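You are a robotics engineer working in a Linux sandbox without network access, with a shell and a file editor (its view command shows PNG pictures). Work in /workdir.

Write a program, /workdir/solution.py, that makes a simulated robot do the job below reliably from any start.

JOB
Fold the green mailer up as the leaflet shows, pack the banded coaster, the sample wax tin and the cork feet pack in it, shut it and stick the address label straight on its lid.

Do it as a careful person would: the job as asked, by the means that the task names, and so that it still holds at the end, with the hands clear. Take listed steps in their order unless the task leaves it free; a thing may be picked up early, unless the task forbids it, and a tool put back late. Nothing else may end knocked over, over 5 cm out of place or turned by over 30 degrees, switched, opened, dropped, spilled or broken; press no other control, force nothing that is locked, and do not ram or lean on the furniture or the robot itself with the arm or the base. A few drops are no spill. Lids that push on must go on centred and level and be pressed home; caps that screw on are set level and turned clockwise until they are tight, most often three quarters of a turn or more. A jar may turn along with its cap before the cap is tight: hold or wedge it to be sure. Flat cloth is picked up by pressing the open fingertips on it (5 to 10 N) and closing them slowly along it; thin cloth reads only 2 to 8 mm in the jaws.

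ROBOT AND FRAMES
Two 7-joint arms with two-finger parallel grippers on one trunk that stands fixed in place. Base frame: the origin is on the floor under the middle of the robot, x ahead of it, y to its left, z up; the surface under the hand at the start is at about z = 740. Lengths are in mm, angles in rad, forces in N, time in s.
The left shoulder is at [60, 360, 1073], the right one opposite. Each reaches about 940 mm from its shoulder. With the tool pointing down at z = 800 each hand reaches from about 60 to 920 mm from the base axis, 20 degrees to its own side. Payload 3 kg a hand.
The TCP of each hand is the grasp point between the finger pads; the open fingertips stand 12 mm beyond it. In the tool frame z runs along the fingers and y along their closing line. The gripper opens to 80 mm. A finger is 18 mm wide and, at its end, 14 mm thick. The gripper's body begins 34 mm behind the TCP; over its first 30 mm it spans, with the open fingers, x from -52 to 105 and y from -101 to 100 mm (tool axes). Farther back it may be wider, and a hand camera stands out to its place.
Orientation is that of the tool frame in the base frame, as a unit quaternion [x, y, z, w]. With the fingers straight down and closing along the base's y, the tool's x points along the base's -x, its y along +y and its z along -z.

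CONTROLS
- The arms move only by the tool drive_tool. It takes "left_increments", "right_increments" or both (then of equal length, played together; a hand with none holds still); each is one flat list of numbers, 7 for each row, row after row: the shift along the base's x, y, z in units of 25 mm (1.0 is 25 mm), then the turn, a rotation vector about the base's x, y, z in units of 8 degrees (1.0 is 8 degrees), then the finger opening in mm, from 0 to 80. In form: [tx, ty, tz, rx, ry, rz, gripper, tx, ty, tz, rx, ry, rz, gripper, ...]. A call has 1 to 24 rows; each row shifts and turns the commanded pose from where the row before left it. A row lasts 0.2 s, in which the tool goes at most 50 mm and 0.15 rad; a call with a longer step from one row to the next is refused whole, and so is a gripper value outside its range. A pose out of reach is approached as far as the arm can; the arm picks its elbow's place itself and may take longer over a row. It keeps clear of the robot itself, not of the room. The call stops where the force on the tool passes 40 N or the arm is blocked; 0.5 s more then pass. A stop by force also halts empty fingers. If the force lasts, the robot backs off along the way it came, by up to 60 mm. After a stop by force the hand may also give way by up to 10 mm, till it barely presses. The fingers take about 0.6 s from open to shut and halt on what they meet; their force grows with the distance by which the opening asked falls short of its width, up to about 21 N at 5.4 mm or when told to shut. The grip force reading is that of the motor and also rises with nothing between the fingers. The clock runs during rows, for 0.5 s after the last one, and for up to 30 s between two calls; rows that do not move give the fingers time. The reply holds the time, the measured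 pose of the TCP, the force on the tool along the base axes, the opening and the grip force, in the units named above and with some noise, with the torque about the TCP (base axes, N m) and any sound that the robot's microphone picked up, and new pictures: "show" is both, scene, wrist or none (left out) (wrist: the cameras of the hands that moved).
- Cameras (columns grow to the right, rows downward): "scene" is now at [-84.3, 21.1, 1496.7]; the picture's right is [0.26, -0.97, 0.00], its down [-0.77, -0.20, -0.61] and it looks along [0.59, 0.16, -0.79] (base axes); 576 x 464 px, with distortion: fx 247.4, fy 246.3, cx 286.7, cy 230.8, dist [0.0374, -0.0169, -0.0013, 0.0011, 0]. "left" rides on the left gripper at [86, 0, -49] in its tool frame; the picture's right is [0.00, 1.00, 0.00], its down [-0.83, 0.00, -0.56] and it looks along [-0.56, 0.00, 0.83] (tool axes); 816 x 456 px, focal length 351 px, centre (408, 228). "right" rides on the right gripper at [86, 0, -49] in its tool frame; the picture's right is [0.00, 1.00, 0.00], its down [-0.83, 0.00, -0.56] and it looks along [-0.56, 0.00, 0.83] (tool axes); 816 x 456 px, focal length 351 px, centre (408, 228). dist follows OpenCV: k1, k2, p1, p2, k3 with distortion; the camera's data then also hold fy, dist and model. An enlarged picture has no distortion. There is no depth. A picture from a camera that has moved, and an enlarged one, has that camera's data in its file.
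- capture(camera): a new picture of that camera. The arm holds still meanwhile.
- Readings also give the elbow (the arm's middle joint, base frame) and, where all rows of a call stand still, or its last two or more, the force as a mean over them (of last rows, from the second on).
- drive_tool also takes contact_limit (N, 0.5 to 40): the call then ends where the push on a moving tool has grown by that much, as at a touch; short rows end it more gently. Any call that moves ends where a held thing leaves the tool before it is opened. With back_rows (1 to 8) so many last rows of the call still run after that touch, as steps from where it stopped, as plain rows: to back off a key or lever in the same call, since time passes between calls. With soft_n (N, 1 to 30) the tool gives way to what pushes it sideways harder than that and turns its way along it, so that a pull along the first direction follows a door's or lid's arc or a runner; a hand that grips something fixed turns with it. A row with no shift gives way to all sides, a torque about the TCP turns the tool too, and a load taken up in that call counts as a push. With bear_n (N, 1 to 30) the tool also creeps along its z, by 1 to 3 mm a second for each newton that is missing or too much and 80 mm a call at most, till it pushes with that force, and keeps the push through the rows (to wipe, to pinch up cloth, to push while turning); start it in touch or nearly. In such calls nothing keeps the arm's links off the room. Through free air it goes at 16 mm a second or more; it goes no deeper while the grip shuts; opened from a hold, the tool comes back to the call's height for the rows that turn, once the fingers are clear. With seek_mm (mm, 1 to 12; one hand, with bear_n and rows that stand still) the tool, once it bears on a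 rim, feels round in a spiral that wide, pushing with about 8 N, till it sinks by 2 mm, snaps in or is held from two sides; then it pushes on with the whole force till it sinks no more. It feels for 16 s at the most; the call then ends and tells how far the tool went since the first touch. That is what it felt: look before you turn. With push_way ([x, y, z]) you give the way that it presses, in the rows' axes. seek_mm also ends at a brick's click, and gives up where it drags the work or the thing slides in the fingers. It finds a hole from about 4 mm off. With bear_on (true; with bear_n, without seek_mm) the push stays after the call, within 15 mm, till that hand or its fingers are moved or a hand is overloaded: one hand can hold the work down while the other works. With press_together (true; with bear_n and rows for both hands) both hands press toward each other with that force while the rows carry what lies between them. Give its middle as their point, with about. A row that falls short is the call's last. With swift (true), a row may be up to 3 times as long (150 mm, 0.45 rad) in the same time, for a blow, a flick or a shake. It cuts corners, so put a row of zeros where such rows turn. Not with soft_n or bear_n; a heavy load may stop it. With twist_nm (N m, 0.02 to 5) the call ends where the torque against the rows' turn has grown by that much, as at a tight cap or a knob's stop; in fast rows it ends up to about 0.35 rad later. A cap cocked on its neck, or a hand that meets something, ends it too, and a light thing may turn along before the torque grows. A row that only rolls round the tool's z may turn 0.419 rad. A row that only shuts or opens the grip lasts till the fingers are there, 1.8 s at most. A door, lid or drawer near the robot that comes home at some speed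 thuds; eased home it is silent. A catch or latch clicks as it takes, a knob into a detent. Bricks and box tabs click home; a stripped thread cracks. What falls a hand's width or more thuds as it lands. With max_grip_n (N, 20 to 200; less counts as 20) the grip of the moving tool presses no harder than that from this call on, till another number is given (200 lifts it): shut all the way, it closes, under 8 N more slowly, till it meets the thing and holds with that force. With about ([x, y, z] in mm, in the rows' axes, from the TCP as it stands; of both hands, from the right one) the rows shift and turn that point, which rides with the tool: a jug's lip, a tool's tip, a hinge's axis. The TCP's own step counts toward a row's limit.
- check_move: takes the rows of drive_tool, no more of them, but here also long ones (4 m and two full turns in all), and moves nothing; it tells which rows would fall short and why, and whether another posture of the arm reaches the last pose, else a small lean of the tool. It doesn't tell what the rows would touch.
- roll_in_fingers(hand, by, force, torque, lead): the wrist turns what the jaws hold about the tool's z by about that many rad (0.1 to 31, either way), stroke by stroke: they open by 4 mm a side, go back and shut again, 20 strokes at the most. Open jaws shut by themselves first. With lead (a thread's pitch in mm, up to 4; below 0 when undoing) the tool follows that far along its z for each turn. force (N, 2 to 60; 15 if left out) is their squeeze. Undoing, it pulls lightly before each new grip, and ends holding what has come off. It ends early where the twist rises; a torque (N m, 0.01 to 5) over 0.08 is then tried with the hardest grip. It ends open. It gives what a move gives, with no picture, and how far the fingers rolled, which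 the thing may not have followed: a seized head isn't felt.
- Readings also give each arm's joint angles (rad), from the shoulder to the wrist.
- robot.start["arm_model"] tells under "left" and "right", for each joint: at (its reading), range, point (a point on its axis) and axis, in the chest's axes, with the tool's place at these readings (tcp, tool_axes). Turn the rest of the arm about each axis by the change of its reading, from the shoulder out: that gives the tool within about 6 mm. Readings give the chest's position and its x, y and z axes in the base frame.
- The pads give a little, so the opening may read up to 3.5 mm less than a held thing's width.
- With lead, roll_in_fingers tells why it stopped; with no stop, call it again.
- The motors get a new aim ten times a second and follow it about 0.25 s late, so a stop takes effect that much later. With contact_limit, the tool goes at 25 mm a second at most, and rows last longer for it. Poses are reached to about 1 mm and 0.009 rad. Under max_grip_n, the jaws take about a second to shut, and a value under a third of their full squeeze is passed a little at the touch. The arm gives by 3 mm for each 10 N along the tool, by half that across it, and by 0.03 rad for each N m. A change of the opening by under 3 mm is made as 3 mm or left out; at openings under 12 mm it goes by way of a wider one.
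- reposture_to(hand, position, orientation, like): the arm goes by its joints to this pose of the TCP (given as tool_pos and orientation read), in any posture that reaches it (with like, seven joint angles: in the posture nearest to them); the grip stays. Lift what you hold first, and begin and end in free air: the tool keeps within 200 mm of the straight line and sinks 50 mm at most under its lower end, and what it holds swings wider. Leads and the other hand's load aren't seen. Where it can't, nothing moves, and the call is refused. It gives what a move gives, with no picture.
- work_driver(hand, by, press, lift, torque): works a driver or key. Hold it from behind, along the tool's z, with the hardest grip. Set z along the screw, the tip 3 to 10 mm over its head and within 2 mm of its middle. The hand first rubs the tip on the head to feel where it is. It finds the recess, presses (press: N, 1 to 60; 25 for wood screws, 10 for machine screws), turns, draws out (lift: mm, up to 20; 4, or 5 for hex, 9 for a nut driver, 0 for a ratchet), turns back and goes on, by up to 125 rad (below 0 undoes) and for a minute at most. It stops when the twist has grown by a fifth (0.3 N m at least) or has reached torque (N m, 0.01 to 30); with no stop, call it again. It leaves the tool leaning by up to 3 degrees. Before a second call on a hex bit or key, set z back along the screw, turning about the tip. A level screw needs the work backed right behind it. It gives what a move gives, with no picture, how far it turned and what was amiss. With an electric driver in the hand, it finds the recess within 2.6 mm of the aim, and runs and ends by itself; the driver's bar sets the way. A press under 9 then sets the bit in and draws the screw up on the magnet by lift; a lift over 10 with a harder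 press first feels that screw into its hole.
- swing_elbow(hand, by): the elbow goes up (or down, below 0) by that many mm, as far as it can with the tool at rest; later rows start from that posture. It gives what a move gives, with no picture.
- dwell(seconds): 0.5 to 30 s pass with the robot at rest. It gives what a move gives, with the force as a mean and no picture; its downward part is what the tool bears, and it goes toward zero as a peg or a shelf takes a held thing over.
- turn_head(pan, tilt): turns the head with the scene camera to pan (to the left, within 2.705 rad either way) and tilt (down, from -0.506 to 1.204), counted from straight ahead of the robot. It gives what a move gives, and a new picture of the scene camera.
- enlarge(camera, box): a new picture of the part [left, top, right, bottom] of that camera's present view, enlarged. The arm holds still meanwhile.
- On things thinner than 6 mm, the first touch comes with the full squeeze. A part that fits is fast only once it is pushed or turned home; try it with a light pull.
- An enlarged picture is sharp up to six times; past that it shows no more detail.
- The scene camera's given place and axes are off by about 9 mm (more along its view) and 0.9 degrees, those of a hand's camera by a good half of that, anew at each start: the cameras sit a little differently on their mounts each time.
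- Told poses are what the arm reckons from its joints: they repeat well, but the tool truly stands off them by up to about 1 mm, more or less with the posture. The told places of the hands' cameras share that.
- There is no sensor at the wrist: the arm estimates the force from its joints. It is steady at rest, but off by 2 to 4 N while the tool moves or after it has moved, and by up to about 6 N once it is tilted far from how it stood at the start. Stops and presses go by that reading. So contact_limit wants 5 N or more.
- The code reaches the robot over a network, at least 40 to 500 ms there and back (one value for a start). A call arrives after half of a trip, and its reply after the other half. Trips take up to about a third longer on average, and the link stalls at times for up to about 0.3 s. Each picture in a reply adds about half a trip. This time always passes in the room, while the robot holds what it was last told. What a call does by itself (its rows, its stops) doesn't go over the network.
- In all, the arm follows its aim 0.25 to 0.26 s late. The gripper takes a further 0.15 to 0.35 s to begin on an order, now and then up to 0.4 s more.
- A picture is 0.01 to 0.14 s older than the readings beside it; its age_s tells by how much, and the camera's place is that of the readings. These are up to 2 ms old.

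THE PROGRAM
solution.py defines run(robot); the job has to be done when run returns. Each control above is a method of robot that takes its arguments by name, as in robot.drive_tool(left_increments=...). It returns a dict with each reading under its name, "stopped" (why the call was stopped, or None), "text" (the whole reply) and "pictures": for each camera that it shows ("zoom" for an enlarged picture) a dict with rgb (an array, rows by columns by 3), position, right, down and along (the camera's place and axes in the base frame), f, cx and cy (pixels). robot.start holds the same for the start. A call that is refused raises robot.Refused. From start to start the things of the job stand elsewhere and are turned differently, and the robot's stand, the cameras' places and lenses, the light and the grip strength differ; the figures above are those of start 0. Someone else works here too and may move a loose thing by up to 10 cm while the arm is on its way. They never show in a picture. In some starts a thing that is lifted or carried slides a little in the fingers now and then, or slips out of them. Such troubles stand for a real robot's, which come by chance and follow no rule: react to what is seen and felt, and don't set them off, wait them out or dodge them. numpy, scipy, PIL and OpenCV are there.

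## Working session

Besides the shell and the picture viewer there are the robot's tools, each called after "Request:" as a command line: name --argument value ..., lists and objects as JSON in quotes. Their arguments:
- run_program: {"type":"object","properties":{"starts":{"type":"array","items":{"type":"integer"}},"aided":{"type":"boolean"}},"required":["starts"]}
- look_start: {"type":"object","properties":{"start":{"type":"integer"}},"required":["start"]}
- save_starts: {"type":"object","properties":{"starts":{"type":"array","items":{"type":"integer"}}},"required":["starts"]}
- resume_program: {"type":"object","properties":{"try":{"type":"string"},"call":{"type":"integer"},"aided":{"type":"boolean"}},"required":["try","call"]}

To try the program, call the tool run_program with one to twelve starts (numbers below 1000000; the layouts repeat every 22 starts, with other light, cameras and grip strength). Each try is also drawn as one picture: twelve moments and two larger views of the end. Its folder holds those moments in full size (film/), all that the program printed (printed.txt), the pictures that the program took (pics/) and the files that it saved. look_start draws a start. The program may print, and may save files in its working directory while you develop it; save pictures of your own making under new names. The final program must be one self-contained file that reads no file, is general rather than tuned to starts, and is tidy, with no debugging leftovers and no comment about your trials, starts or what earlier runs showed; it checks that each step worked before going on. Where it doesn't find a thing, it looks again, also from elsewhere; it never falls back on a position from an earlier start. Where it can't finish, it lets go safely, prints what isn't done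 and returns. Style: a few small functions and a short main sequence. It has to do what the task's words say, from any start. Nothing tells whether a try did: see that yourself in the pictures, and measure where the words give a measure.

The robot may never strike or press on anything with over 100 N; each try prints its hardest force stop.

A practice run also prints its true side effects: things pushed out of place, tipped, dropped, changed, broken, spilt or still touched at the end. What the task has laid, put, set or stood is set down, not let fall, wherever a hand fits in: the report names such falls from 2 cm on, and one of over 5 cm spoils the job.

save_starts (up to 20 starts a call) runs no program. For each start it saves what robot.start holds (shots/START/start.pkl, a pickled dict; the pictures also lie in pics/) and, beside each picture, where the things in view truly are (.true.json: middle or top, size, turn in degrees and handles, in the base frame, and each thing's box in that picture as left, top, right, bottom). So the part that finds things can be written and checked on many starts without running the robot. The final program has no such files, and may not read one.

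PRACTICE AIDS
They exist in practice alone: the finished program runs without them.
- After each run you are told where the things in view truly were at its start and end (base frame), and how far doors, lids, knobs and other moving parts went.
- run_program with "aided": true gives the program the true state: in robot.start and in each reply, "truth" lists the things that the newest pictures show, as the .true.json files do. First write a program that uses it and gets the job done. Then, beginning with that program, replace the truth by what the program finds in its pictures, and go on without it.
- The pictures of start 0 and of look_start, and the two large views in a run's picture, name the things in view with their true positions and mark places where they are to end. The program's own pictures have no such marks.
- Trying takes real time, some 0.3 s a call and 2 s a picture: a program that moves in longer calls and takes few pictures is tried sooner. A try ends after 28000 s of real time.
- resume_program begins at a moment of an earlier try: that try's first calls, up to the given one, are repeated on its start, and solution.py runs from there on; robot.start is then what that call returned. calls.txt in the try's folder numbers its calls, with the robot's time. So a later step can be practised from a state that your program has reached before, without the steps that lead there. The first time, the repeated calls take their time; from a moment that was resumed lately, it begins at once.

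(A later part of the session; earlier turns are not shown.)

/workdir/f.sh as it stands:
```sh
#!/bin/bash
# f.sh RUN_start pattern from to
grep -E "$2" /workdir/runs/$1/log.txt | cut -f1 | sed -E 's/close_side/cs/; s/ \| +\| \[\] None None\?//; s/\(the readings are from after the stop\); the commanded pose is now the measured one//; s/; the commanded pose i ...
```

Request:
run_program --starts '[310,311,312,313,314,315,316,317,318,319,320,321]'

```text
start 310: the program ran to its end; ended at 936 s after 527 calls; force stops 0; side effects: none; picture: runs/166_start310/film.png
truly, at the start (base frame, mm): green mailer middle [491.0, 54.0, 741.0], turned -98.0 degrees; banded coaster middle [526.0, 348.0, 791.0], turned -90.0 degrees; green mailer inside top [495.0, 53.0, 743.0], turned -98.0 degrees; sample wax tin middle [662.0, 256.0, 748.0], turned -100.0 degrees; cork feet pack middle [572.0, 501.0, 748.0], turned 42.0 degrees; address label middle [445.0, -299.0, 815.0], turned -97.0 degrees; green mailer right outer wall middle [471.0, -82.0, 741.0], turned to 0.0 degrees (shut 90.0, open 0.0); green mailer right wall top middle [466.0, -118.0, 741.0], turned to 0.0 degrees (shut 90.0, open 0.0); green mailer right back ear middle [568.0, -87.0, 741.0], turned to 0.0 degrees (shut 90.0, open 0.0); green mailer right front ear middle [377.0, -60.0, 741.0], turned to -0.0 degrees (shut 90.0, open 0.0); green mailer right inner wall middle [461.0, -154.0, 741.0], turned to 0.0 degrees (shut 90.0, open 0.0); green mailer back wall middle [587.0, 40.0, 741.0], turned to -0.0 degrees (shut 90.0, open 0.0); green mailer front wall middle [394.0, 67.0, 741.0], turned to 0.0 degrees (shut 90.0, open 0.0); coaster stand middle [526.0, 348.0, 748.0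], turned -113.0 degrees; green mailer left inner wall middle [520.0, 262.0, 741.0], turned to 0.0 degrees (shut 90.0, open 0.0); green mailer right lid wing middle [667.0, -90.0, 741.0], turned to 0.0 degrees (shut 90.0, open 0.0)
truly, at the end (base frame, mm): green mailer middle [495.0, 17.0, 741.0], turned -90.0 degrees; address label middle [496.0, 16.0, 808.0], turned -89.0 degrees; rod pad middle [397.0, 750.0, 759.0], turned -90.0 degrees
truly, parts that move: green mailer right outer wall turns from 90 (shut) to 0 (open) degrees: 0 at the start, -0.2 to 90.4 on the way, 89.6 at the end; green mailer right wall top turns from 90 (shut) to 0 (open) degrees: 0 at the start, 0 to 92.8 on the way, 87.4 at the end; green mailer right back ear turns from 90 (shut) to 0 (open) degrees: 0 at the start, 0 to 150.7 on the way, 89.6 at the end; green mailer right front ear turns from 90 (shut) to 0 (open) degrees: -0 at the start, -0.1 to 148.5 on the way, 89.6 at the end; green mailer right inner wall turns from 90 (shut) to 0 (open) degrees: 0 at the start, 0 to 108.5 on the way, 92 at the end; green mailer back wall turns from 90 (shut) to 0 (open) degrees: -0 at the start, -0 to 121.4 on the way, 90.8 at the end; green mailer front wall turns from 90 (shut) to 0 (open) degrees: 0 at the start, -10.1 to 120.6 on the way, 89.4 at the end; green mailer left inner wall turns from 90 (shut) to 0 (open) degrees: 0 at the start, 0 to 105.8 on the way, 89.8 at the end

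start 311: the program ran to its end; ended at 866 s after 491 calls; force stops 0; side effects: none; picture: runs/166_start311/film.png
truly, at the start (base frame, mm): green mailer middle [497.0, -46.0, 741.0], turned -65.0 degrees; banded coaster middle [434.0, 243.0, 791.0], turned -90.0 degrees; green mailer inside top [500.0, -44.0, 743.0], turned -65.0 degrees; sample wax tin middle [462.0, 342.0, 748.0], turned -66.0 degrees; cork feet pack middle [631.0, 312.0, 748.0], turned -113.0 degrees; address label middle [555.0, -417.0, 815.0], turned -112.0 degrees; green mailer left lid wing middle [622.0, 143.0, 741.0], turned to 0.0 degrees (shut 90.0, open 0.0); green mailer right outer wall middle [555.0, -170.0, 741.0], turned to 0.0 degrees (shut 90.0, open 0.0); green mailer right wall top middle [571.0, -203.0, 741.0], turned to 0.0 degrees (shut 90.0, open 0.0); green mailer right front ear middle [465.0, -203.0, 741.0], turned to -0.0 degrees (shut 90.0, open 0.0); green mailer left back ear middle [529.0, 112.0, 741.0], turned to 0.0 degrees (shut 90.0, open 0.0); green mailer right inner wall middle [587.0, -236.0, 741.0], turned to 0.0 degrees (shut 90.0, open 0.0); green mailer right back ear middle [639.0, -121.0, 741.0], turned to 0.0 degrees (shut 90.0, open 0.0); coaster stand middle [434.0, 243.0, 748.0], turned -110.0 degrees; green mailer front wall middle [409.0, -88.0, 741.0], turned to 0.0 degrees (shut 90.0, open 0.0); green mailer tuck flap middle [755.0, 76.0, 741.0], turned to -0.0 degrees (shut 90.0, open 0.0)
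truly, at the end (base frame, mm): green mailer middle [507.0, -70.0, 741.0], turned -90.0 degrees; address label middle [504.0, -69.0, 808.0], turned -90.0 degrees; rod pad middle [397.0, 650.0, 759.0], turned -90.0 degrees; small gauge middle [557.0, 648.0, 768.0], turned -90.0 degrees; nut board middle [487.0, 708.0, 750.0], turned -90.0 degrees; label feeder middle [580.0, -427.0, 777.0], turned -112.0 degrees
truly, parts that move: green mailer left lid wing turns from 90 (shut) to 0 (open) degrees: 0 at the start, -1.3 to 154 on the way, 90.5 at the end; green mailer right outer wall turns from 90 (shut) to 0 (open) degrees: 0 at the start, -2.3 to 90.4 on the way, 89.6 at the end; green mailer right wall top turns from 90 (shut) to 0 (open) degrees: 0 at the start, 0 to 94.9 on the way, 91.2 at the end; green mailer right front ear turns from 90 (shut) to 0 (open) degrees: -0 at the start, -0 to 148.8 on the way, 89.6 at the end; green mailer left back ear turns from 90 (shut) to 0 (open) degrees: 0 at the start, 0 to 150.8 on the way, 89.6 at the end; green mailer right inner wall turns from 90 (shut) to 0 (open) degrees: 0 at the start, 0 to 130.8 on the way, 88.2 at the end; green mailer right back ear turns from 90 (shut) to 0 (open) degrees: 0 at the start, 0 to 155.7 on the way, 89.6 at the end; green mailer front wall turns from 90 (shut) to 0 (open) degrees: 0 at the start, -26.4 to 119.1 on the way, 89.4 at the end

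start 312: the program ran to its end; ended at 884 s after 544 calls; force stops 0; side effects: pk label is still touched; picture: runs/166_start312/film.png
truly, at the start (base frame, mm): green mailer middle [387.0, 52.0, 741.0], turned -81.0 degrees; banded coaster middle [392.0, 387.0, 791.0], turned -90.0 degrees; green mailer inside top [391.0, 52.0, 743.0], turned -81.0 degrees; sample wax tin middle [553.0, 413.0, 748.0], turned 11.0 degrees; cork feet pack middle [515.0, 297.0, 748.0], turned 0.0 degrees; address label middle [443.0, -344.0, 815.0], turned -120.0 degrees; coaster stand middle [392.0, 387.0, 748.0], turned -64.0 degrees; green mailer left inner wall middle [354.0, 259.0, 741.0], turned to 0.0 degrees (shut 90.0, open 0.0); green mailer left back ear middle [462.0, 194.0, 741.0], turned to 0.0 degrees (shut 90.0, open 0.0); green mailer left wall top middle [359.0, 223.0, 741.0], turned to 0.0 degrees (shut 90.0, open 0.0); green mailer left lid wing middle [560.0, 198.0, 741.0], turned to 0.0 degrees (shut 90.0, open 0.0); green mailer left outer wall middle [365.0, 187.0, 741.0], turned to 0.0 degrees (shut 90.0, open 0.0); green mailer right outer wall middle [409.0, -83.0, 741.0], turned to 0.0 degrees (shut 90.0, open 0.0); green mailer right wall top middle [415.0, -120.0, 741.0], turned to 0.0 degrees (shut 90.0, open 0.0); green mailer right inner wall middle [421.0, -156.0, 741.0], turned to 0.0 degrees (shut 90.0, open 0.0); green mailer right front ear middle [313.0, -91.0, 741.0], turned to -0.0 degrees (shut 90.0, open 0.0)
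truly, at the end (base frame, mm): green mailer middle [499.0, 23.0, 741.0], turned -90.0 degrees; address label middle [339.0, 565.0, 1059.0], turned 172.0 degrees; small gauge middle [457.0, 748.0, 768.0], turned -90.0 degrees; coaster stand middle [392.0, 387.0, 748.0], turned -64.0 degrees; label feeder middle [466.0, -357.0, 777.0], turned -120.0 degrees
truly, parts that move: green mailer left inner wall turns from 90 (shut) to 0 (open) degrees: 0 at the start, 0 to 106.6 on the way, 90.2 at the end; green mailer left back ear turns from 90 (shut) to 0 (open) degrees: 0 at the start, 0 to 153.5 on the way, 89.6 at the end; green mailer left wall top turns from 90 (shut) to 0 (open) degrees: 0 at the start, 0 to 98.4 on the way, 89.2 at the end; green mailer left lid wing turns from 90 (shut) to 0 (open) degrees: 0 at the start, -0.6 to 155.3 on the way, 90.5 at the end; green mailer left outer wall turns from 90 (shut) to 0 (open) degrees: 0 at the start, -0.1 to 90.4 on the way, 89.6 at the end; green mailer right outer wall turns from 90 (shut) to 0 (open) degrees: 0 at the start, -0.4 to 90.4 on the way, 89.6 at the end; green mailer right wall top turns from 90 (shut) to 0 (open) degrees: 0 at the start, 0 to 97.4 on the way, 89 at the end; green mailer right inner wall turns from 90 (shut) to 0 (open) degrees: 0 at the start, 0 to 109.8 on the way, 90.4 at the end

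start 313: the program ran to its end; ended at 836 s after 480 calls; force stops 0; side effects: none; picture: runs/166_start313/film.png
truly, at the start (base frame, mm): green mailer middle [527.0, -107.0, 741.0], turned -69.0 degrees; banded coaster middle [553.0, 321.0, 791.0], turned -90.0 degrees; green mailer inside top [531.0, -106.0, 743.0], turned -69.0 degrees; sample wax tin middle [553.0, 146.0, 748.0], turned 117.0 degrees; cork feet pack middle [635.0, 195.0, 748.0], turned -90.0 degrees; address label middle [499.0, -471.0, 815.0], turned -102.0 degrees; coaster stand middle [553.0, 321.0, 748.0], turned -91.0 degrees; green mailer left inner wall middle [450.0, 88.0, 741.0], turned to 0.0 degrees (shut 90.0, open 0.0); green mailer left back ear middle [570.0, 48.0, 741.0], turned to 0.0 degrees (shut 90.0, open 0.0); green mailer left wall top middle [464.0, 55.0, 741.0], turned to 0.0 degrees (shut 90.0, open 0.0); green mailer left lid wing middle [665.0, 73.0, 741.0], turned to 0.0 degrees (shut 90.0, open 0.0); green mailer left outer wall middle [477.0, 20.0, 741.0], turned to 0.0 degrees (shut 90.0, open 0.0); mailer leaflet middle [782.0, -448.0, 873.0], turned -90.0 degrees; green mailer right inner wall middle [604.0, -303.0, 741.0], turned to 0.0 degrees (shut 90.0, open 0.0); green mailer right wall top middle [591.0, -269.0, 741.0], turned to 0.0 degrees (shut 90.0, open 0.0); label feeder middle [525.0, -476.0, 777.0], turned -102.0 degrees
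truly, at the end (base frame, mm): green mailer middle [485.0, -49.0, 741.0], turned -89.0 degrees; address label middle [484.0, -50.0, 808.0], turned -89.0 degrees; rod pad middle [397.0, 650.0, 759.0], turned -90.0 degrees; label feeder middle [525.0, -476.0, 777.0], turned -102.0 degrees; small gauge middle [557.0, 648.0, 768.0], turned -90.0 degrees; nut board middle [487.0, 708.0, 750.0], turned -90.0 degrees
truly, parts that move: green mailer left inner wall turns from 90 (shut) to 0 (open) degrees: 0 at the start, 0 to 102.3 on the way, 89.5 at the end; green mailer left back ear turns from 90 (shut) to 0 (open) degrees: 0 at the start, 0 to 154.4 on the way, 89.6 at the end; green mailer left wall top turns from 90 (shut) to 0 (open) degrees: 0 at the start, 0 to 98.4 on the way, 89.9 at the end; green mailer left lid wing turns from 90 (shut) to 0 (open) degrees: 0 at the start, -1.5 to 151.1 on the way, 89.1 at the end; green mailer left outer wall turns from 90 (shut) to 0 (open) degrees: 0 at the start, -1.7 to 90.4 on the way, 89.6 at the end; green mailer right inner wall turns from 90 (shut) to 0 (open) degrees: 0 at the start, 0 to 107.3 on the way, 91 at the end; green mailer right wall top turns from 90 (shut) to 0 (open) degrees: 0 at the start, 0 to 94.4 on the way, 88.3 at the end; green mailer right outer wall turns from 90 (shut) to 0 (open) degrees: 0 at the start, -2.4 to 90.2 on the way, 89.6 at the end

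start 314: the program ran to its end; ended at 959 s after 507 calls; force stops 0; side effects: none; picture: runs/166_start314/film.png
truly, at the start (base frame, mm): green mailer middle [411.0, 77.0, 741.0], turned -110.0 degrees; banded coaster middle [440.0, 392.0, 791.0], turned 0.0 degrees; green mailer inside top [414.0, 76.0, 743.0], turned -110.0 degrees; sample wax tin middle [311.0, 281.0, 748.0], turned 62.0 degrees; cork feet pack middle [729.0, 258.0, 748.0], turned -16.0 degrees; address label middle [445.0, -345.0, 815.0], turned -95.0 degrees; green mailer right lid wing middle [553.0, -99.0, 741.0], turned to 0.0 degrees (shut 90.0, open 0.0); green mailer right back ear middle [457.0, -77.0, 741.0], turned to 0.0 degrees (shut 90.0, open 0.0); green mailer lid middle [592.0, 11.0, 741.0], turned to -0.0 degrees (shut 90.0, open 0.0); green mailer tuck flap middle [679.0, -21.0, 741.0], turned to -0.0 degrees (shut 90.0, open 0.0); green mailer back wall middle [502.0, 44.0, 741.0], turned to -0.0 degrees (shut 90.0, open 0.0); mailer leaflet middle [665.0, -352.0, 873.0], turned -87.0 degrees; green mailer right outer wall middle [363.0, -51.0, 741.0], turned to 0.0 degrees (shut 90.0, open 0.0); green mailer right wall top middle [351.0, -86.0, 741.0], turned to 0.0 degrees (shut 90.0, open 0.0); label feeder middle [471.0, -348.0, 777.0], turned -95.0 degrees; coaster stand middle [440.0, 392.0, 748.0], turned -77.0 degrees
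truly, at the end (base frame, mm): green mailer middle [522.0, 46.0, 741.0], turned -89.0 degrees; address label middle [523.0, 47.0, 808.0], turned -89.0 degrees; small gauge middle [457.0, 748.0, 768.0], turned -90.0 degrees; coaster stand middle [440.0, 392.0, 748.0], turned -77.0 degrees; label feeder middle [471.0, -348.0, 777.0], turned -95.0 degrees
truly, parts that move: green mailer right lid wing turns from 90 (shut) to 0 (open) degrees: 0 at the start, -1.4 to 155.3 on the way, 90.8 at the end; green mailer right back ear turns from 90 (shut) to 0 (open) degrees: 0 at the start, 0 to 155.2 on the way, 89.6 at the end; green mailer lid turns from 90 (shut) to 0 (open) degrees: -0 at the start, -10.7 to 91.5 on the way, 91.5 at the end; green mailer tuck flap turns from 90 (shut) to 0 (open) degrees: -0 at the start, -0.2 to 113.8 on the way, 88.1 at the end; green mailer back wall turns from 90 (shut) to 0 (open) degrees: -0 at the start, -0 to 136.3 on the way, 90.6 at the end; green mailer right outer wall turns from 90 (shut) to 0 (open) degrees: 0 at the start, -1.4 to 90.4 on the way, 89.6 at the end; green mailer right wall top turns from 90 (shut) to 0 (open) degrees: 0 at the start, 0 to 90.9 on the way, 87.3 at the end; green mailer right inner wall turns from 90 (shut) to 0 (open) degrees: 0 at the start, 0 to 130 on the way, 92 at the end

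start 315: the program ran to its end; ended at 1055 s after 604 calls; force stops 1, the hardest at 40 N; side effects: none; picture: runs/166_start315/film.png
truly, at the start (base frame, mm): green mailer middle [489.0, 59.0, 741.0], turned -64.0 degrees; banded coaster middle [512.0, 380.0, 791.0], turned -90.0 degrees; green mailer inside top [492.0, 61.0, 743.0], turned -64.0 degrees; sample wax tin middle [748.0, 360.0, 748.0], turned -171.0 degrees; cork feet pack middle [472.0, 540.0, 748.0], turned 27.0 degrees; address label middle [499.0, -302.0, 815.0], turned -59.0 degrees; green mailer right front ear middle [460.0, -99.0, 741.0], turned to -0.0 degrees (shut 90.0, open 0.0); green mailer right outer wall middle [550.0, -64.0, 741.0], turned to 0.0 degrees (shut 90.0, open 0.0); green mailer front wall middle [401.0, 15.0, 741.0], turned to 0.0 degrees (shut 90.0, open 0.0); green mailer right wall top middle [566.0, -97.0, 741.0], turned to 0.0 degrees (shut 90.0, open 0.0); green mailer right inner wall middle [582.0, -129.0, 741.0], turned to 0.0 degrees (shut 90.0, open 0.0); green mailer right back ear middle [632.0, -14.0, 741.0], turned to 0.0 degrees (shut 90.0, open 0.0); green mailer back wall middle [576.0, 102.0, 741.0], turned to -0.0 degrees (shut 90.0, open 0.0); green mailer left inner wall middle [395.0, 247.0, 741.0], turned to 0.0 degrees (shut 90.0, open 0.0); coaster stand middle [512.0, 380.0, 748.0], turned -91.0 degrees; green mailer left wall top middle [411.0, 214.0, 741.0], turned to 0.0 degrees (shut 90.0, open 0.0)
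truly, at the end (base frame, mm): green mailer middle [525.0, 56.0, 741.0], turned -88.0 degrees; address label middle [527.0, 54.0, 808.0], turned -88.0 degrees; rod pad middle [397.0, 800.0, 759.0], turned -90.0 degrees
truly, parts that move: green mailer right front ear turns from 90 (shut) to 0 (open) degrees: -0 at the start, -0.1 to 149.7 on the way, 89.6 at the end; green mailer right outer wall turns from 90 (shut) to 0 (open) degrees: 0 at the start, -0.8 to 90.4 on the way, 89.6 at the end; green mailer front wall turns from 90 (shut) to 0 (open) degrees: 0 at the start, -24.3 to 120.1 on the way, 89.4 at the end; green mailer right wall top turns from 90 (shut) to 0 (open) degrees: 0 at the start, 0 to 94.7 on the way, 91.1 at the end; green mailer right inner wall turns from 90 (shut) to 0 (open) degrees: 0 at the start, 0 to 131.4 on the way, 88.2 at the end; green mailer right back ear turns from 90 (shut) to 0 (open) degrees: 0 at the start, 0 to 155.2 on the way, 89.6 at the end; green mailer back wall turns from 90 (shut) to 0 (open) degrees: -0 at the start, -0 to 135.7 on the way, 90.6 at the end; green mailer left inner wall turns from 90 (shut) to 0 (open) degrees: 0 at the start, 0 to 107.5 on the way, 90.4 at the end

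start 316: the program ran to its end; ended at 1006 s after 475 calls; force stops 0; side effects: none; picture: runs/166_start316/film.png
truly, at the start (base frame, mm): green mailer middle [521.0, -12.0, 741.0], turned -75.0 degrees; banded coaster middle [477.0, 284.0, 791.0], turned 0.0 degrees; green mailer inside top [524.0, -10.0, 743.0], turned -75.0 degrees; sample wax tin middle [613.0, 237.0, 748.0], turned -112.0 degrees; cork feet pack middle [812.0, 240.0, 748.0], turned 109.0 degrees; address label middle [443.0, -394.0, 815.0], turned -124.0 degrees; green mailer right wall top middle [567.0, -179.0, 741.0], turned to 0.0 degrees (shut 90.0, open 0.0); green mailer right inner wall middle [577.0, -214.0, 741.0], turned to 0.0 degrees (shut 90.0, open 0.0); coaster stand middle [477.0, 284.0, 748.0], turned -102.0 degrees; green mailer right outer wall middle [557.0, -144.0, 741.0], turned to 0.0 degrees (shut 90.0, open 0.0); green mailer left inner wall middle [464.0, 191.0, 741.0], turned to 0.0 degrees (shut 90.0, open 0.0); green mailer right front ear middle [462.0, -161.0, 741.0], turned to -0.0 degrees (shut 90.0, open 0.0); green mailer left wall top middle [474.0, 156.0, 741.0], turned to 0.0 degrees (shut 90.0, open 0.0); green mailer left back ear middle [579.0, 138.0, 741.0], turned to 0.0 degrees (shut 90.0, open 0.0); green mailer left outer wall middle [484.0, 121.0, 741.0], turned to 0.0 degrees (shut 90.0, open 0.0); green mailer right back ear middle [648.0, -110.0, 741.0], turned to 0.0 degrees (shut 90.0, open 0.0)
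truly, at the end (base frame, mm): green mailer middle [494.0, -31.0, 741.0], turned -90.0 degrees; address label middle [495.0, -31.0, 808.0], turned -89.0 degrees; rod pad middle [397.0, 700.0, 759.0], turned -90.0 degrees; label feeder middle [464.0, -409.0, 777.0], turned -124.0 degrees; small gauge middle [557.0, 698.0, 768.0], turned -90.0 degrees
truly, parts that move: green mailer right wall top turns from 90 (shut) to 0 (open) degrees: 0 at the start, 0 to 96.2 on the way, 88.7 at the end; green mailer right inner wall turns from 90 (shut) to 0 (open) degrees: 0 at the start, 0 to 110.8 on the way, 90.7 at the end; green mailer right outer wall turns from 90 (shut) to 0 (open) degrees: 0 at the start, -1 to 90.4 on the way, 89.6 at the end; green mailer left inner wall turns from 90 (shut) to 0 (open) degrees: 0 at the start, 0 to 103.8 on the way, 89.1 at the end; green mailer right front ear turns from 90 (shut) to 0 (open) degrees: -0 at the start, -0.1 to 148.4 on the way, 89.6 at the end; green mailer left wall top turns from 90 (shut) to 0 (open) degrees: 0 at the start, 0 to 98.3 on the way, 90.3 at the end; green mailer left back ear turns from 90 (shut) to 0 (open) degrees: 0 at the start, 0 to 153.2 on the way, 89.6 at the end; green mailer left outer wall turns from 90 (shut) to 0 (open) degrees: 0 at the start, -0.8 to 90.3 on the way, 89.6 at the end

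start 317: the program ran to its end; ended at 953 s after 519 calls; force stops 1, the hardest at 40 N; side effects: none; picture: runs/166_start317/film.png
truly, at the start (base frame, mm): green mailer middle [404.0, 36.0, 741.0], turned -80.0 degrees; banded coaster middle [400.0, 398.0, 791.0], turned -90.0 degrees; green mailer inside top [408.0, 37.0, 743.0], turned -80.0 degrees; sample wax tin middle [706.0, 224.0, 748.0], turned 0.0 degrees; cork feet pack middle [719.0, 389.0, 748.0], turned 110.0 degrees; address label middle [516.0, -325.0, 815.0], turned -77.0 degrees; green mailer right back ear middle [521.0, -74.0, 741.0], turned to 0.0 degrees (shut 90.0, open 0.0); green mailer right wall top middle [434.0, -135.0, 741.0], turned to 0.0 degrees (shut 90.0, open 0.0); green mailer right outer wall middle [427.0, -99.0, 741.0], turned to 0.0 degrees (shut 90.0, open 0.0); green mailer right inner wall middle [440.0, -171.0, 741.0], turned to 0.0 degrees (shut 90.0, open 0.0); green mailer right lid wing middle [615.0, -45.0, 741.0], turned to 0.0 degrees (shut 90.0, open 0.0); label feeder middle [541.0, -319.0, 777.0], turned -77.0 degrees; green mailer back wall middle [500.0, 53.0, 741.0], turned to -0.0 degrees (shut 90.0, open 0.0); green mailer left lid wing middle [575.0, 185.0, 741.0], turned to 0.0 degrees (shut 90.0, open 0.0); coaster stand middle [400.0, 398.0, 748.0], turned -97.0 degrees; green mailer lid middle [594.0, 70.0, 741.0], turned to -0.0 degrees (shut 90.0, open 0.0)
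truly, at the end (base frame, mm): green mailer middle [495.0, 18.0, 741.0], turned -90.0 degrees; address label middle [494.0, 16.0, 808.0], turned -90.0 degrees; coaster stand middle [400.0, 398.0, 748.0], turned -97.0 degrees; small gauge middle [507.0, 748.0, 768.0], turned -90.0 degrees
truly, parts that move: green mailer right back ear turns from 90 (shut) to 0 (open) degrees: 0 at the start, 0 to 155.3 on the way, 89.6 at the end; green mailer right wall top turns from 90 (shut) to 0 (open) degrees: 0 at the start, 0 to 94.9 on the way, 91.3 at the end; green mailer right outer wall turns from 90 (shut) to 0 (open) degrees: 0 at the start, -1.4 to 90.4 on the way, 89.6 at the end; green mailer right inner wall turns from 90 (shut) to 0 (open) degrees: 0 at the start, 0 to 131.7 on the way, 88.1 at the end; green mailer right lid wing turns from 90 (shut) to 0 (open) degrees: 0 at the start, -1.4 to 151.6 on the way, 89.4 at the end; green mailer back wall turns from 90 (shut) to 0 (open) degrees: -0 at the start, -0 to 136.3 on the way, 90.8 at the end; green mailer left lid wing turns from 90 (shut) to 0 (open) degrees: 0 at the start, -1.1 to 152.5 on the way, 89.1 at the end; green mailer lid turns from 90 (shut) to 0 (open) degrees: -0 at the start, -10.1 to 91.5 on the way, 91.5 at the end

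start 318: the program ran to its end; ended at 922 s after 527 calls; force stops 0; side effects: none; picture: runs/166_start318/film.png
truly, at the start (base frame, mm): green mailer middle [556.0, -48.0, 741.0], turned -72.0 degrees; banded coaster middle [490.0, 275.0, 791.0], turned -90.0 degrees; green mailer inside top [560.0, -47.0, 743.0], turned -72.0 degrees; sample wax tin middle [720.0, 340.0, 748.0], turned 175.0 degrees; cork feet pack middle [725.0, 265.0, 748.0], turned -153.0 degrees; address label middle [527.0, -386.0, 815.0], turned -78.0 degrees; green mailer right wall top middle [609.0, -214.0, 741.0], turned to 0.0 degrees (shut 90.0, open 0.0); green mailer right inner wall middle [620.0, -248.0, 741.0], turned to 0.0 degrees (shut 90.0, open 0.0); green mailer right back ear middle [687.0, -141.0, 741.0], turned to 0.0 degrees (shut 90.0, open 0.0); green mailer right outer wall middle [598.0, -179.0, 741.0], turned to 0.0 degrees (shut 90.0, open 0.0); coaster stand middle [490.0, 275.0, 748.0], turned -84.0 degrees; green mailer right lid wing middle [777.0, -100.0, 741.0], turned to 0.0 degrees (shut 90.0, open 0.0); label feeder middle [552.0, -380.0, 777.0], turned -78.0 degrees; green mailer right front ear middle [504.0, -200.0, 741.0], turned to -0.0 degrees (shut 90.0, open 0.0); mailer leaflet middle [832.0, -398.0, 873.0], turned -90.0 degrees; green mailer left inner wall middle [492.0, 152.0, 741.0], turned to 0.0 degrees (shut 90.0, open 0.0)
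truly, at the end (base frame, mm): green mailer middle [524.0, -24.0, 741.0], turned -90.0 degrees; address label middle [524.0, -22.0, 808.0], turned -90.0 degrees; rod pad middle [447.0, 700.0, 759.0], turned -90.0 degrees; label feeder middle [553.0, -381.0, 777.0], turned -78.0 degrees
truly, parts that move: green mailer right wall top turns from 90 (shut) to 0 (open) degrees: 0 at the start, 0 to 92.7 on the way, 88.8 at the end; green mailer right inner wall turns from 90 (shut) to 0 (open) degrees: 0 at the start, 0 to 132.2 on the way, 90.6 at the end; green mailer right back ear turns from 90 (shut) to 0 (open) degrees: 0 at the start, 0 to 155.9 on the way, 89.6 at the end; green mailer right outer wall turns from 90 (shut) to 0 (open) degrees: 0 at the start, -2.1 to 90.4 on the way, 89.6 at the end; green mailer right lid wing turns from 90 (shut) to 0 (open) degrees: 0 at the start, -1.8 to 148.1 on the way, 89.1 at the end; green mailer right front ear turns from 90 (shut) to 0 (open) degrees: -0 at the start, -0 to 147.1 on the way, 89.6 at the end; green mailer left inner wall turns from 90 (shut) to 0 (open) degrees: 0 at the start, 0 to 106.8 on the way, 89.9 at the end; green mailer back wall turns from 90 (shut) to 0 (open) degrees: -0 at the start, -0 to 137.4 on the way, 90.6 at the end

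start 319: the program ran to its end; ended at 986 s after 553 calls; force stops 0; side effects: pk label is still touched; picture: runs/166_start319/film.png
truly, at the start (base frame, mm): green mailer middle [512.0, -66.0, 741.0], turned -75.0 degrees; banded coaster middle [560.0, 291.0, 791.0], turned -90.0 degrees; green mailer inside top [516.0, -65.0, 743.0], turned -75.0 degrees; sample wax tin middle [700.0, 230.0, 748.0], turned 117.0 degrees; cork feet pack middle [837.0, 168.0, 748.0], turned -4.0 degrees; address label middle [531.0, -405.0, 815.0], turned -114.0 degrees; green mailer right inner wall middle [567.0, -269.0, 741.0], turned to 0.0 degrees (shut 90.0, open 0.0); green mailer right wall top middle [557.0, -234.0, 741.0], turned to 0.0 degrees (shut 90.0, open 0.0); label feeder middle [555.0, -415.0, 777.0], turned -114.0 degrees; green mailer right outer wall middle [548.0, -199.0, 741.0], turned to 0.0 degrees (shut 90.0, open 0.0); green mailer right back ear middle [638.0, -166.0, 741.0], turned to 0.0 degrees (shut 90.0, open 0.0); green mailer right front ear middle [453.0, -216.0, 741.0], turned to -0.0 degrees (shut 90.0, open 0.0); coaster stand middle [560.0, 291.0, 748.0], turned -65.0 degrees; green mailer right lid wing middle [730.0, -129.0, 741.0], turned to 0.0 degrees (shut 90.0, open 0.0); green mailer left lid wing middle [669.0, 97.0, 741.0], turned to 0.0 degrees (shut 90.0, open 0.0); green mailer left back ear middle [572.0, 83.0, 741.0], turned to 0.0 degrees (shut 90.0, open 0.0)
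truly, at the end (base frame, mm): green mailer middle [499.0, -25.0, 741.0], turned -89.0 degrees; address label middle [347.0, 569.0, 1057.0], turned -147.0 degrees; rod pad middle [447.0, 650.0, 759.0], turned -90.0 degrees; label feeder middle [555.0, -417.0, 777.0], turned -113.0 degrees
truly, parts that move: green mailer right inner wall turns from 90 (shut) to 0 (open) degrees: 0 at the start, 0 to 108.4 on the way, 89.9 at the end; green mailer right wall top turns from 90 (shut) to 0 (open) degrees: 0 at the start, 0 to 97 on the way, 89.5 at the end; green mailer right outer wall turns from 90 (shut) to 0 (open) degrees: 0 at the start, -1.1 to 90.3 on the way, 89.6 at the end; green mailer right back ear turns from 90 (shut) to 0 (open) degrees: 0 at the start, 0 to 153.4 on the way, 89.6 at the end; green mailer right front ear turns from 90 (shut) to 0 (open) degrees: -0 at the start, -0 to 153.3 on the way, 89.6 at the end; green mailer right lid wing turns from 90 (shut) to 0 (open) degrees: 0 at the start, -1.4 to 150.1 on the way, 89.1 at the end; green mailer left lid wing turns from 90 (shut) to 0 (open) degrees: 0 at the start, -1.3 to 152 on the way, 89.1 at the end; green mailer left back ear turns from 90 (shut) to 0 (open) degrees: 0 at the start, 0 to 153.3 on the way, 89.6 at the end

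start 320: the program ran to its end; ended at 877 s after 485 calls; force stops 0; side effects: none; picture: runs/166_start320/film.png
truly, at the start (base frame, mm): green mailer middle [497.0, 104.0, 741.0], turned -111.0 degrees; banded coaster middle [551.0, 389.0, 791.0], turned -90.0 degrees; green mailer inside top [501.0, 103.0, 743.0], turned -111.0 degrees; sample wax tin middle [764.0, 217.0, 748.0], turned -81.0 degrees; cork feet pack middle [711.0, 391.0, 748.0], turned -120.0 degrees; address label middle [546.0, -354.0, 815.0], turned -61.0 degrees; green mailer left front ear middle [454.0, 259.0, 741.0], turned to -0.0 degrees (shut 90.0, open 0.0); green mailer right lid wing middle [635.0, -76.0, 741.0], turned to 0.0 degrees (shut 90.0, open 0.0); coaster stand middle [551.0, 389.0, 748.0], turned -77.0 degrees; green mailer left wall top middle [560.0, 266.0, 741.0], turned to 0.0 degrees (shut 90.0, open 0.0); green mailer right back ear middle [539.0, -51.0, 741.0], turned to 0.0 degrees (shut 90.0, open 0.0); green mailer left inner wall middle [574.0, 300.0, 741.0], turned to 0.0 degrees (shut 90.0, open 0.0); green mailer left outer wall middle [547.0, 232.0, 741.0], turned to 0.0 degrees (shut 90.0, open 0.0); mailer leaflet middle [782.0, -348.0, 873.0], turned -90.0 degrees; green mailer tuck flap middle [763.0, 0.0, 741.0], turned to -0.0 degrees (shut 90.0, open 0.0); green mailer lid middle [677.0, 33.0, 741.0], turned to -0.0 degrees (shut 90.0, open 0.0)
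truly, at the end (base frame, mm): green mailer middle [516.0, 39.0, 741.0], turned -90.0 degrees; address label middle [517.0, 40.0, 808.0], turned -89.0 degrees; rod pad middle [397.0, 750.0, 759.0], turned -90.0 degrees
truly, parts that move: green mailer left front ear turns from 90 (shut) to 0 (open) degrees: -0 at the start, -0 to 150.5 on the way, 89.6 at the end; green mailer right lid wing turns from 90 (shut) to 0 (open) degrees: 0 at the start, -1.4 to 150.8 on the way, 89.1 at the end; green mailer left wall top turns from 90 (shut) to 0 (open) degrees: 0 at the start, 0 to 98.5 on the way, 90 at the end; green mailer right back ear turns from 90 (shut) to 0 (open) degrees: 0 at the start, 0 to 155.8 on the way, 89.6 at the end; green mailer left inner wall turns from 90 (shut) to 0 (open) degrees: 0 at the start, 0 to 100.9 on the way, 89.4 at the end; green mailer left outer wall turns from 90 (shut) to 0 (open) degrees: 0 at the start, -0.7 to 90.4 on the way, 89.6 at the end; green mailer tuck flap turns from 90 (shut) to 0 (open) degrees: -0 at the start, -0.1 to 117 on the way, 88.1 at the end; green mailer lid turns from 90 (shut) to 0 (open) degrees: -0 at the start, -9.6 to 91.5 on the way, 91.5 at the end

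start 321: the program ran to its end; ended at 1045 s after 499 calls; force stops 0; side effects: none; picture: runs/166_start321/film.png
truly, at the start (base frame, mm): green mailer middle [472.0, 161.0, 741.0], turned -78.0 degrees; banded coaster middle [383.0, 439.0, 791.0], turned -90.0 degrees; green mailer inside top [476.0, 162.0, 743.0], turned -78.0 degrees; sample wax tin middle [758.0, 398.0, 748.0], turned 2.0 degrees; cork feet pack middle [570.0, 418.0, 748.0], turned -51.0 degrees; address label middle [464.0, -275.0, 815.0], turned -66.0 degrees; coaster stand middle [383.0, 439.0, 748.0], turned -75.0 degrees; green mailer left inner wall middle [429.0, 367.0, 741.0], turned to 0.0 degrees (shut 90.0, open 0.0); green mailer left wall top middle [437.0, 331.0, 741.0], turned to 0.0 degrees (shut 90.0, open 0.0); green mailer left outer wall middle [444.0, 295.0, 741.0], turned to 0.0 degrees (shut 90.0, open 0.0); green mailer left back ear middle [540.0, 306.0, 741.0], turned to 0.0 degrees (shut 90.0, open 0.0); green mailer right back ear middle [592.0, 54.0, 741.0], turned to 0.0 degrees (shut 90.0, open 0.0); green mailer right outer wall middle [500.0, 27.0, 741.0], turned to 0.0 degrees (shut 90.0, open 0.0); green mailer right wall top middle [507.0, -9.0, 741.0], turned to 0.0 degrees (shut 90.0, open 0.0); green mailer right inner wall middle [514.0, -45.0, 741.0], turned to 0.0 degrees (shut 90.0, open 0.0); green mailer left front ear middle [352.0, 268.0, 741.0], turned to -0.0 degrees (shut 90.0, open 0.0)
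truly, at the end (base frame, mm): green mailer middle [465.0, -16.0, 741.0], turned -89.0 degrees; address label middle [465.0, -15.0, 808.0], turned -89.0 degrees; coaster stand middle [383.0, 439.0, 748.0], turned -75.0 degrees
truly, parts that move: green mailer left inner wall turns from 90 (shut) to 0 (open) degrees: 0 at the start, 0 to 106 on the way, 90.2 at the end; green mailer left wall top turns from 90 (shut) to 0 (open) degrees: 0 at the start, 0 to 98.3 on the way, 89.2 at the end; green mailer left outer wall turns from 90 (shut) to 0 (open) degrees: 0 at the start, -0.5 to 90.4 on the way, 89.6 at the end; green mailer left back ear turns from 90 (shut) to 0 (open) degrees: 0 at the start, 0 to 154.7 on the way, 89.6 at the end; green mailer right back ear turns from 90 (shut) to 0 (open) degrees: 0 at the start, 0 to 153.4 on the way, 89.6 at the end; green mailer right outer wall turns from 90 (shut) to 0 (open) degrees: 0 at the start, -2.2 to 90.4 on the way, 89.6 at the end; green mailer right wall top turns from 90 (shut) to 0 (open) degrees: 0 at the start, 0 to 94.8 on the way, 91.3 at the end; green mailer right inner wall turns from 90 (shut) to 0 (open) degrees: 0 at the start, 0 to 133.4 on the way, 88.1 at the end
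```

```bash
cd /workdir; for n in 312 319; do echo == $n; s=$(grep "^STEP 14" runs/166_start$n/log.txt | cut -d' ' -f4); ./f.sh 166_start$n '.' $s $((s+45)) 190; done; grep -H "^PINCH" runs/166_*/log.txt runs/159_*/log.txt | sed 's/runs.//; s/.log.txt//' | tr '\n' ' '
```

```text
== 312
STEP 14 call 434 t=754 stick_label 
@434 stick_label locate at [498.0, 21.88, -89.83] mis 0 FW=87 BW=89 L=91 TF=89 LLW=91 RLW=89  
@434 stick_label label_on_lid None score [0.01]
@436 stick_label/take_label find label [ 441.8 -344.6] -120 score [0.87]
~438 stick_label/take_label:1  L [-1  0  0] 36.1/0 R [ 1 -3  1] 59.6/0 
~439 stick_label/take_label:1  L [1 2 0] 36.1/0 R [ 0 -1  1] 59.6/0 
~440 stick_label/take_label:1  L [ 3  2 -2] 36.1/0 R [ 1 -3  0] 59.6/0 
~441 stick_label/take_label:1  L [1 1 0] 36.1/0 R [ 0 -3  0] 59.6/0 
~442 stick_label/take_label:1  L [ 0 -1 13] 2.4/43 R [-1 -2  0] 59.6/0 
~443 stick_label/take_label:1  L [ 2  2 -1] 0.0/43 R [ 0 -3  1] 59.6/0 
~444 stick_label/take_label:1  L [ 2  1 -1] 0.0/42 R [ 0 -3  2] 59.6/0 
SNAG 445 the label is not in the fingers L [ 2  1 -1] 0.0/42 R [ 0 -3  2] 59.6/0
Trouble: the label is not in the fingers
~448 let_go:13  L [ 2  1 -1] 14.1/0 R [ 0 -3  2] 59.6/0 
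~449 let_go:14  L [ 1  1 -1] 14.1/0 R [ 0 -2  3] 59.6/0 
~450 let_go:15  L [ 1  1 -3] 14.1/0 R [ 1 -2  1] 59.6/0 
~451 let_go:17  L [-2  2 -1] 14.1/0 R [ 0 -2  1] 59.6/0 
~452 let_go:17  L [-2  0 -1] 14.1/0 R [ 1 -2  3] 59.6/0 
@452  locate at [497.95, 21.8, -89.83] mis 0 FW=87 BW=89 L=91 TF=89 LLW=91 RLW=89  
@453 stick_label locate at [497.9, 21.82, -89.83] mis 0 FW=87 BW=89 L=91 TF=89 LLW=91 RLW=89  
@453 stick_label label_on_lid None score [0.01]
~459 stick_label/take_label:1  L [-2  2  0] 14.1/0 R [ 1 -2 -1] 59.6/0 
~460 stick_label/take_label:1  L [-2  1  0] 14.1/0 R [ 1 -4  0] 59.6/0 
~462 stick_label/take_label:1  L [-1  1  0] 14.1/0 R [ 0 -1 -1] 59.6/0 
~463 stick_label/take_label:1  L [-1  1  1] 14.1/0 R [ 1 -3  0] 59.6/0 
~464 stick_label/take_label:1  L [-1  1  1] 14.1/0 R [ 0 -3  1] 59.6/0 
~466 stick_label/take_label:1  L [2 0 0] 14.1/0 R [ 0 -1  0] 59.6/0 
~467 stick_label/take_label:1  L [-1 -1 -1] 14.1/0 R [ 1 -2  1] 59.6/0 
~468 stick_label/take_label:1  L [-1 -1 -1] 14.1/0 R [ 1 -2  1] 59.6/0 
~470 stick_label/take_label:1  L [1 1 0] 14.1/0 R [ 0 -2  0] 59.6/0 
@455 stick_label/take_label find  score [0.61, 0.43, 0.6, 0.38, 0.62, 0.58]
SNAG 471 the label was not found L [1 1 0] 14.1/0 R [ 0 -2  0] 59.6/0
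Trouble: the label was not found
~474 let_go:17  L [1 1 0] 14.1/0 R [ 0 -2  0] 59.6/0 
~475 let_go:17  L [1 1 0] 14.1/0 R [ 0 -2  0] 59.6/0 
@475  locate at [497.98, 21.85, -89.84] mis 0 FW=87 BW=89 L=91 TF=89 LLW=91 RLW=89  
@476 stick_label locate at [497.96, 21.84, -89.83] mis 0 FW=87 BW=89 L=91 TF=89 LLW=91 RLW=89  
@476 stick_label label_on_lid None score [0.01]
@478 stick_label/take_label find  score [0.61, 0.39, 0.6, 0.38, 0.62, 0.58]
== 319
STEP 14 call 443 t=831 stick_label 
@443 stick_label locate at [497.24, -23.79, -89.38] mis 0 FW=87 BW=89 L=91 TF=89 LLW=89 RLW=88  
@443 stick_label label_on_lid None score [0.01]
@445 stick_label/take_label find label [ 529.9 -404.4] -114 score [0.92]
~447 stick_label/take_label:1  L [0 0 3] 36.4/0 R [ 2  0 -1] 60.1/0 
~448 stick_label/take_label:1  L [-3 -1  3] 36.4/0 R [ 1  0 -1] 60.1/0 
~449 stick_label/take_label:1  L [-2 -1  2] 36.4/0 R [ 1  0 -1] 60.1/0 
~450 stick_label/take_label:1  L [-3  2  1] 36.4/0 R [ 1  0 -1] 60.1/0 
~451 stick_label/take_label:1  L [-4 -5  9] 1.8/38 R [ 0  1 -1] 60.1/0 
~452 stick_label/take_label:1  L [-1 -1  3] 0.0/35 R [ 0  1 -1] 60.1/0 
~453 stick_label/take_label:1  L [-2  2  3] 0.0/35 R [ 1  1 -1] 60.1/0 
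SNAG 454 the label is not in the fingers L [-2  2  3] 0.0/35 R [ 1  1 -1] 60.1/0
Trouble: the label is not in the fingers
~457 let_go:13  L [-1  1  3] 14.0/0 R [ 1  1 -1] 60.1/0 
~458 let_go:14  L [-1 -1  1] 14.0/0 R [ 1  0 -1] 60.1/0 
~459 let_go:15  L [-1  0  1] 14.0/0 R [ 1  0 -1] 60.1/0 
~460 let_go:17  L [-1  1  2] 14.0/0 R [1 0 0] 60.1/0 
~461 let_go:17  L [-1  1  2] 14.0/0 R [1 0 0] 60.1/0 
@461  locate at [497.26, -23.81, -89.38] mis 0 FW=87 BW=89 L=91 TF=89 LLW=89 RLW=88  
@462 stick_label locate at [497.26, -23.79, -89.38] mis 0 FW=87 BW=89 L=91 TF=89 LLW=89 RLW=88  
@462 stick_label label_on_lid None score [0.01]
~468 stick_label/take_label:1  L [-1  1  2] 14.0/0 R [ 1 -1 -2] 60.1/0 
~469 stick_label/take_label:1  L [-1  1  2] 14.0/0 R [ 1 -1 -2] 60.1/0 
~471 stick_label/take_label:1  L [-1  0  2] 14.0/0 R [1 0 1] 60.1/0 
~472 stick_label/take_label:1  L [-1 -1  1] 14.0/0 R [ 1  1 -1] 60.1/0 
~473 stick_label/take_label:1  L [ 0 -1  1] 14.0/0 R [ 1  1 -1] 60.1/0 
~475 stick_label/take_label:1  L [-1  0  2] 14.0/0 R [ 1  1 -1] 60.1/0 
~476 stick_label/take_label:1  L [-2 -1  3] 14.0/0 R [ 0  1 -2] 60.1/0 
~477 stick_label/take_label:1  L [-2 -1  3] 14.0/0 R [ 0  1 -2] 60.1/0 
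~479 stick_label/take_label:1  L [-1  0  2] 14.0/0 R [ 1  1 -1] 60.1/0 
@464 stick_label/take_label find  score [0.42, 0.39, 0.35, 0.34, 0.52, 0.61]
SNAG 480 the label was not found L [-1  0  2] 14.0/0 R [ 1  1 -1] 60.1/0
Trouble: the label was not found
~483 let_go:17  L [-2  0  2] 14.0/0 R [ 1  2 -1] 60.1/0 
~484 let_go:17  L [-2  0  2] 14.0/0 R [ 1  2 -1] 60.1/0 
@484  locate at [497.26, -23.8, -89.37] mis 0 FW=87 BW=89 L=91 TF=89 LLW=89 RLW=88  
@485 stick_label locate at [497.27, -23.8, -89.38] mis 0 FW=87 BW=89 L=91 TF=89 LLW=89 RLW=88  
@485 stick_label label_on_lid None score [0.01]
@487 stick_label/take_label find  score [0.42, 0.39, 0.35, 0.34, 0.39, 0.6]
166_start310:PINCH (-1, 38, 30) 166_start311:PINCH (-1, 45, 14) 166_start313:PINCH (-1, 52, 30) 166_start314:PINCH (-1, 38, 30) 166_start315:PINCH (-1, 38, 30) 166_start316:PINCH (-1, 38, 14) 166_start317:PINCH (-1, 38, 30) 166_start318:PINCH (-1, 45, 30) 166_start320:PINCH (-1, 38, 30) 166_start321:PINCH (-1, 38, 30) 159_start286:PINCH (-1, 38, 22) 159_start287:PINCH (-1, 38, 30) 159_start288:PINCH (-1, 38, 30) 159_start289:PINCH (-1, 45, 14) 159_start290:PINCH (-1, 38, 14) 159_start291:PINCH (-1, 52, 30) 159_start292:PINCH (-1, 38, 30) 159_start293:PINCH (-1, 38, 30) 159_start294:PINCH (-1, 38, 14) 159_start295:PINCH (-1, 38, 30) 159_start296:PINCH (-1, 38, 30) 159_start297:PINCH (-1, 45, 14) 
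```

```bash
cd /workdir; grep -H -E "^(Trouble|Not done|CLINGS)" runs/166_*/log.txt | sed 's/runs.166_start//; s/.log.txt//' | cut -c1-170
```

```text
310:Trouble: a move was stopped: stopped in row 4 (left hand): the held thing left the tool; the commanded pose is now the measured one
310:Trouble: the wing is not folded far enough
312:Trouble: the label is not in the fingers
312:Trouble: the label was not found
312:Trouble: the label was not found
312:Trouble: the label was not found
312:Trouble: the label was not found
312:Not done: stick the label on; press the label down
315:Trouble: a move was stopped: stopped in row 5 (left hand): the force on the tool passed its limit at 40 N (the readings are from after the stop); the commanded pose i
315:Trouble: a move was stopped: stopped (left hand): the held thing left the tool; the commanded pose is now the measured one
315:Trouble: the cork is not in the fingers
318:Trouble: the back ear is not folded far enough
319:Trouble: the label is not in the fingers
319:Trouble: the label was not found
319:Trouble: the label was not found
319:Trouble: the label was not found
319:Trouble: the label was not found
319:Not done: stick the label on; press the label down
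```

```bash
cd /workdir; for d in runs/166_* runs/159_* runs/154_* runs/153_* runs/152_* runs/148_*; do echo -n "$(basename $d | sed 's/_start/:/') "; grep "take_label:1" $d/log.txt | cut -f1 | sed -E 's/.* L \[[^]]*\] ([^ ]*) R \[[^]]*\] ([^ ]*).*/\1/' | head -8 | grep -v '/0$' | tr '\n' ' '; echo -n "| "; done; echo; grep -h "label is not in the fingers" -l runs/1*/log.txt | head; ls runs/166_start312/pics | tail -40 | grep png | tr '\n' ' '
```

```text
166:310 3.2/33 0.5/32 0.5/32 | 166:311 3.6/21 0.4/20 0.4/21 | 166:312 2.4/43 0.0/43 0.0/42 | 166:313 2.9/28 0.4/27 0.4/27 | 166:314 2.0/43 0.3/43 0.3/43 | 166:315 2.8/30 0.3/29 0.3/29 | 166:316 3.0/21 0.2/21 0.2/21 | 166:317 2.2/35 0.3/34 0.3/34 | 166:318 3.6/32 0.3/31 0.3/30 | 166:319 1.8/38 0.0/35 0.0/35 | 166:320 3.9/21 0.4/21 0.4/21 | 166:321 2.9/30 0.4/28 0.4/28 | 159:286 2.4/36 0.2/37 0.2/36 | 159:287 2.6/41 0.4/41 0.4/41 | 159:288 3.6/26 0.4/26 0.4/26 | 159:289 0.7/44 0.2/44 0.2/44 | 159:290 2.0/33 0.1/31 0.1/32 | 159:291 4.2/26 0.3/26 0.3/26 | 159:292 0.7/41 0.2/41 0.2/41 | 159:293 3.1/28 0.4/27 0.4/27 | 159:294 2.3/30 0.2/28 0.2/28 | 159:295 2.9/38 0.4/38 0.4/38 | 159:296 0.7/42 0.3/41 0.3/41 | 159:297 1.6/39 0.2/38 0.2/38 | 154:267 2.4/31 0.3/31 0.3/31 | 154:271 3.9/23 0.4/23 0.4/22 | 154:272 2.7/23 0.3/22 0.3/22 | 154:276 3.7/20 0.4/20 0.4/20 | 154:277 2.4/37 0.3/37 0.3/37 | 154:278 0.8/40 0.4/40 0.4/40 | 154:279 3.2/30 0.3/31 0.3/30 | 154:280 | 154:281 | 154:283 | 154:284 | 154:285 3.5/22 0.5/22 0.5/22 | 153:242 3.0/35 0.3/35 0.3/35 | 153:243 2.7/37 0.3/37 0.3/37 | 153:244 2.3/39 0.4/39 0.4/40 | 153:245 | 153:246 2.8/24 0.2/23 0.2/23 | 153:247 2.6/29 0.3/29 0.3/29 | 153:248 2.3/39 0.4/39 0.4/40 | 153:249 | 153:251 3.4/27 0.5/27 0.5/27 | 153:252 3.2/21 0.4/21 0.4/21 | 153:253 1.1/40 0.3/40 0.3/40 | 153:260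 3.2/27 0.3/27 0.3/27 | 152:226 | 152:228 2.8/24 0.2/24 0.2/24 | 152:232 2.9/30 0.3/30 0.3/30 | 152:233 2.0/41 0.3/41 0.3/41 | 152:234 5.2/24 0.4/24 0.4/23 | 152:235 2.7/32 0.3/30 0.3/31 | 152:236 6.7/21 0.3/21 0.3/21 | 152:237 1.2/43 0.2/44 0.2/44 | 152:238 | 152:239 | 152:240 | 152:241 | 148:12 35.6 35.6 35.6 2.2 0.4 0.4 | 148:13 35.7 35.7 35.7 3.0 0.3 0.3 | 148:14 35.6 35.6 35.6 4.2 0.5 0.5 | 148:15 | 148:16 35.7 #423 NOTE stick_label/take_label:1 ['left hand out of reach, approached as far as the arm can: row 3 (row 3: the arm would meet the other arm; short by 37.0 mm and 0.0 rad)'] 35.7 #424 NOTE stick_label/take_label:1 ['left hand out of reach, approached as far as the arm can: row 1 (row 1: the arm would meet the other arm; short by 9.0 mm and 0.0 rad)'] 35.7 0.0 #426 NOTE stick_label/take_label:1 ['left hand out of reach, approached as far as the arm can: row 1 (row 1: the arm would meet the other arm; short by 6.0 mm and 0.0 rad)'] 0.0 | 148:17 35.5 35.5 35.5 2.0 0.2 0.2 | 148:18 35.5 35.5 35.5 2.6 0.3 0.3 | 148:182 | 148:184 | 148:19 36.3 36.3 36.3 0.8 0.3 0.3 | 148:20 35.5 35.5 35.5 1.0 0.2 0.2 | 148:21 35.8 35.8 35.8 2.6 0.4 0.4 | 
runs/148_start16/log.txt
runs/166_start312/log.txt
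runs/166_start319/log.txt
552_zoom.png 553_zoom.png 554_zoom.png 555_zoom.png 558_right.png 562_left.png 566_left.png 568_scene.png 569_zoom.png 573_zoom.png 574_zoom.png 575_zoom.png 576_zoom.png 577_zoom.png 578_zoom.png 581_right.png 585_left.png 589_left.png 591_scene.png 592_zoom.png 
```

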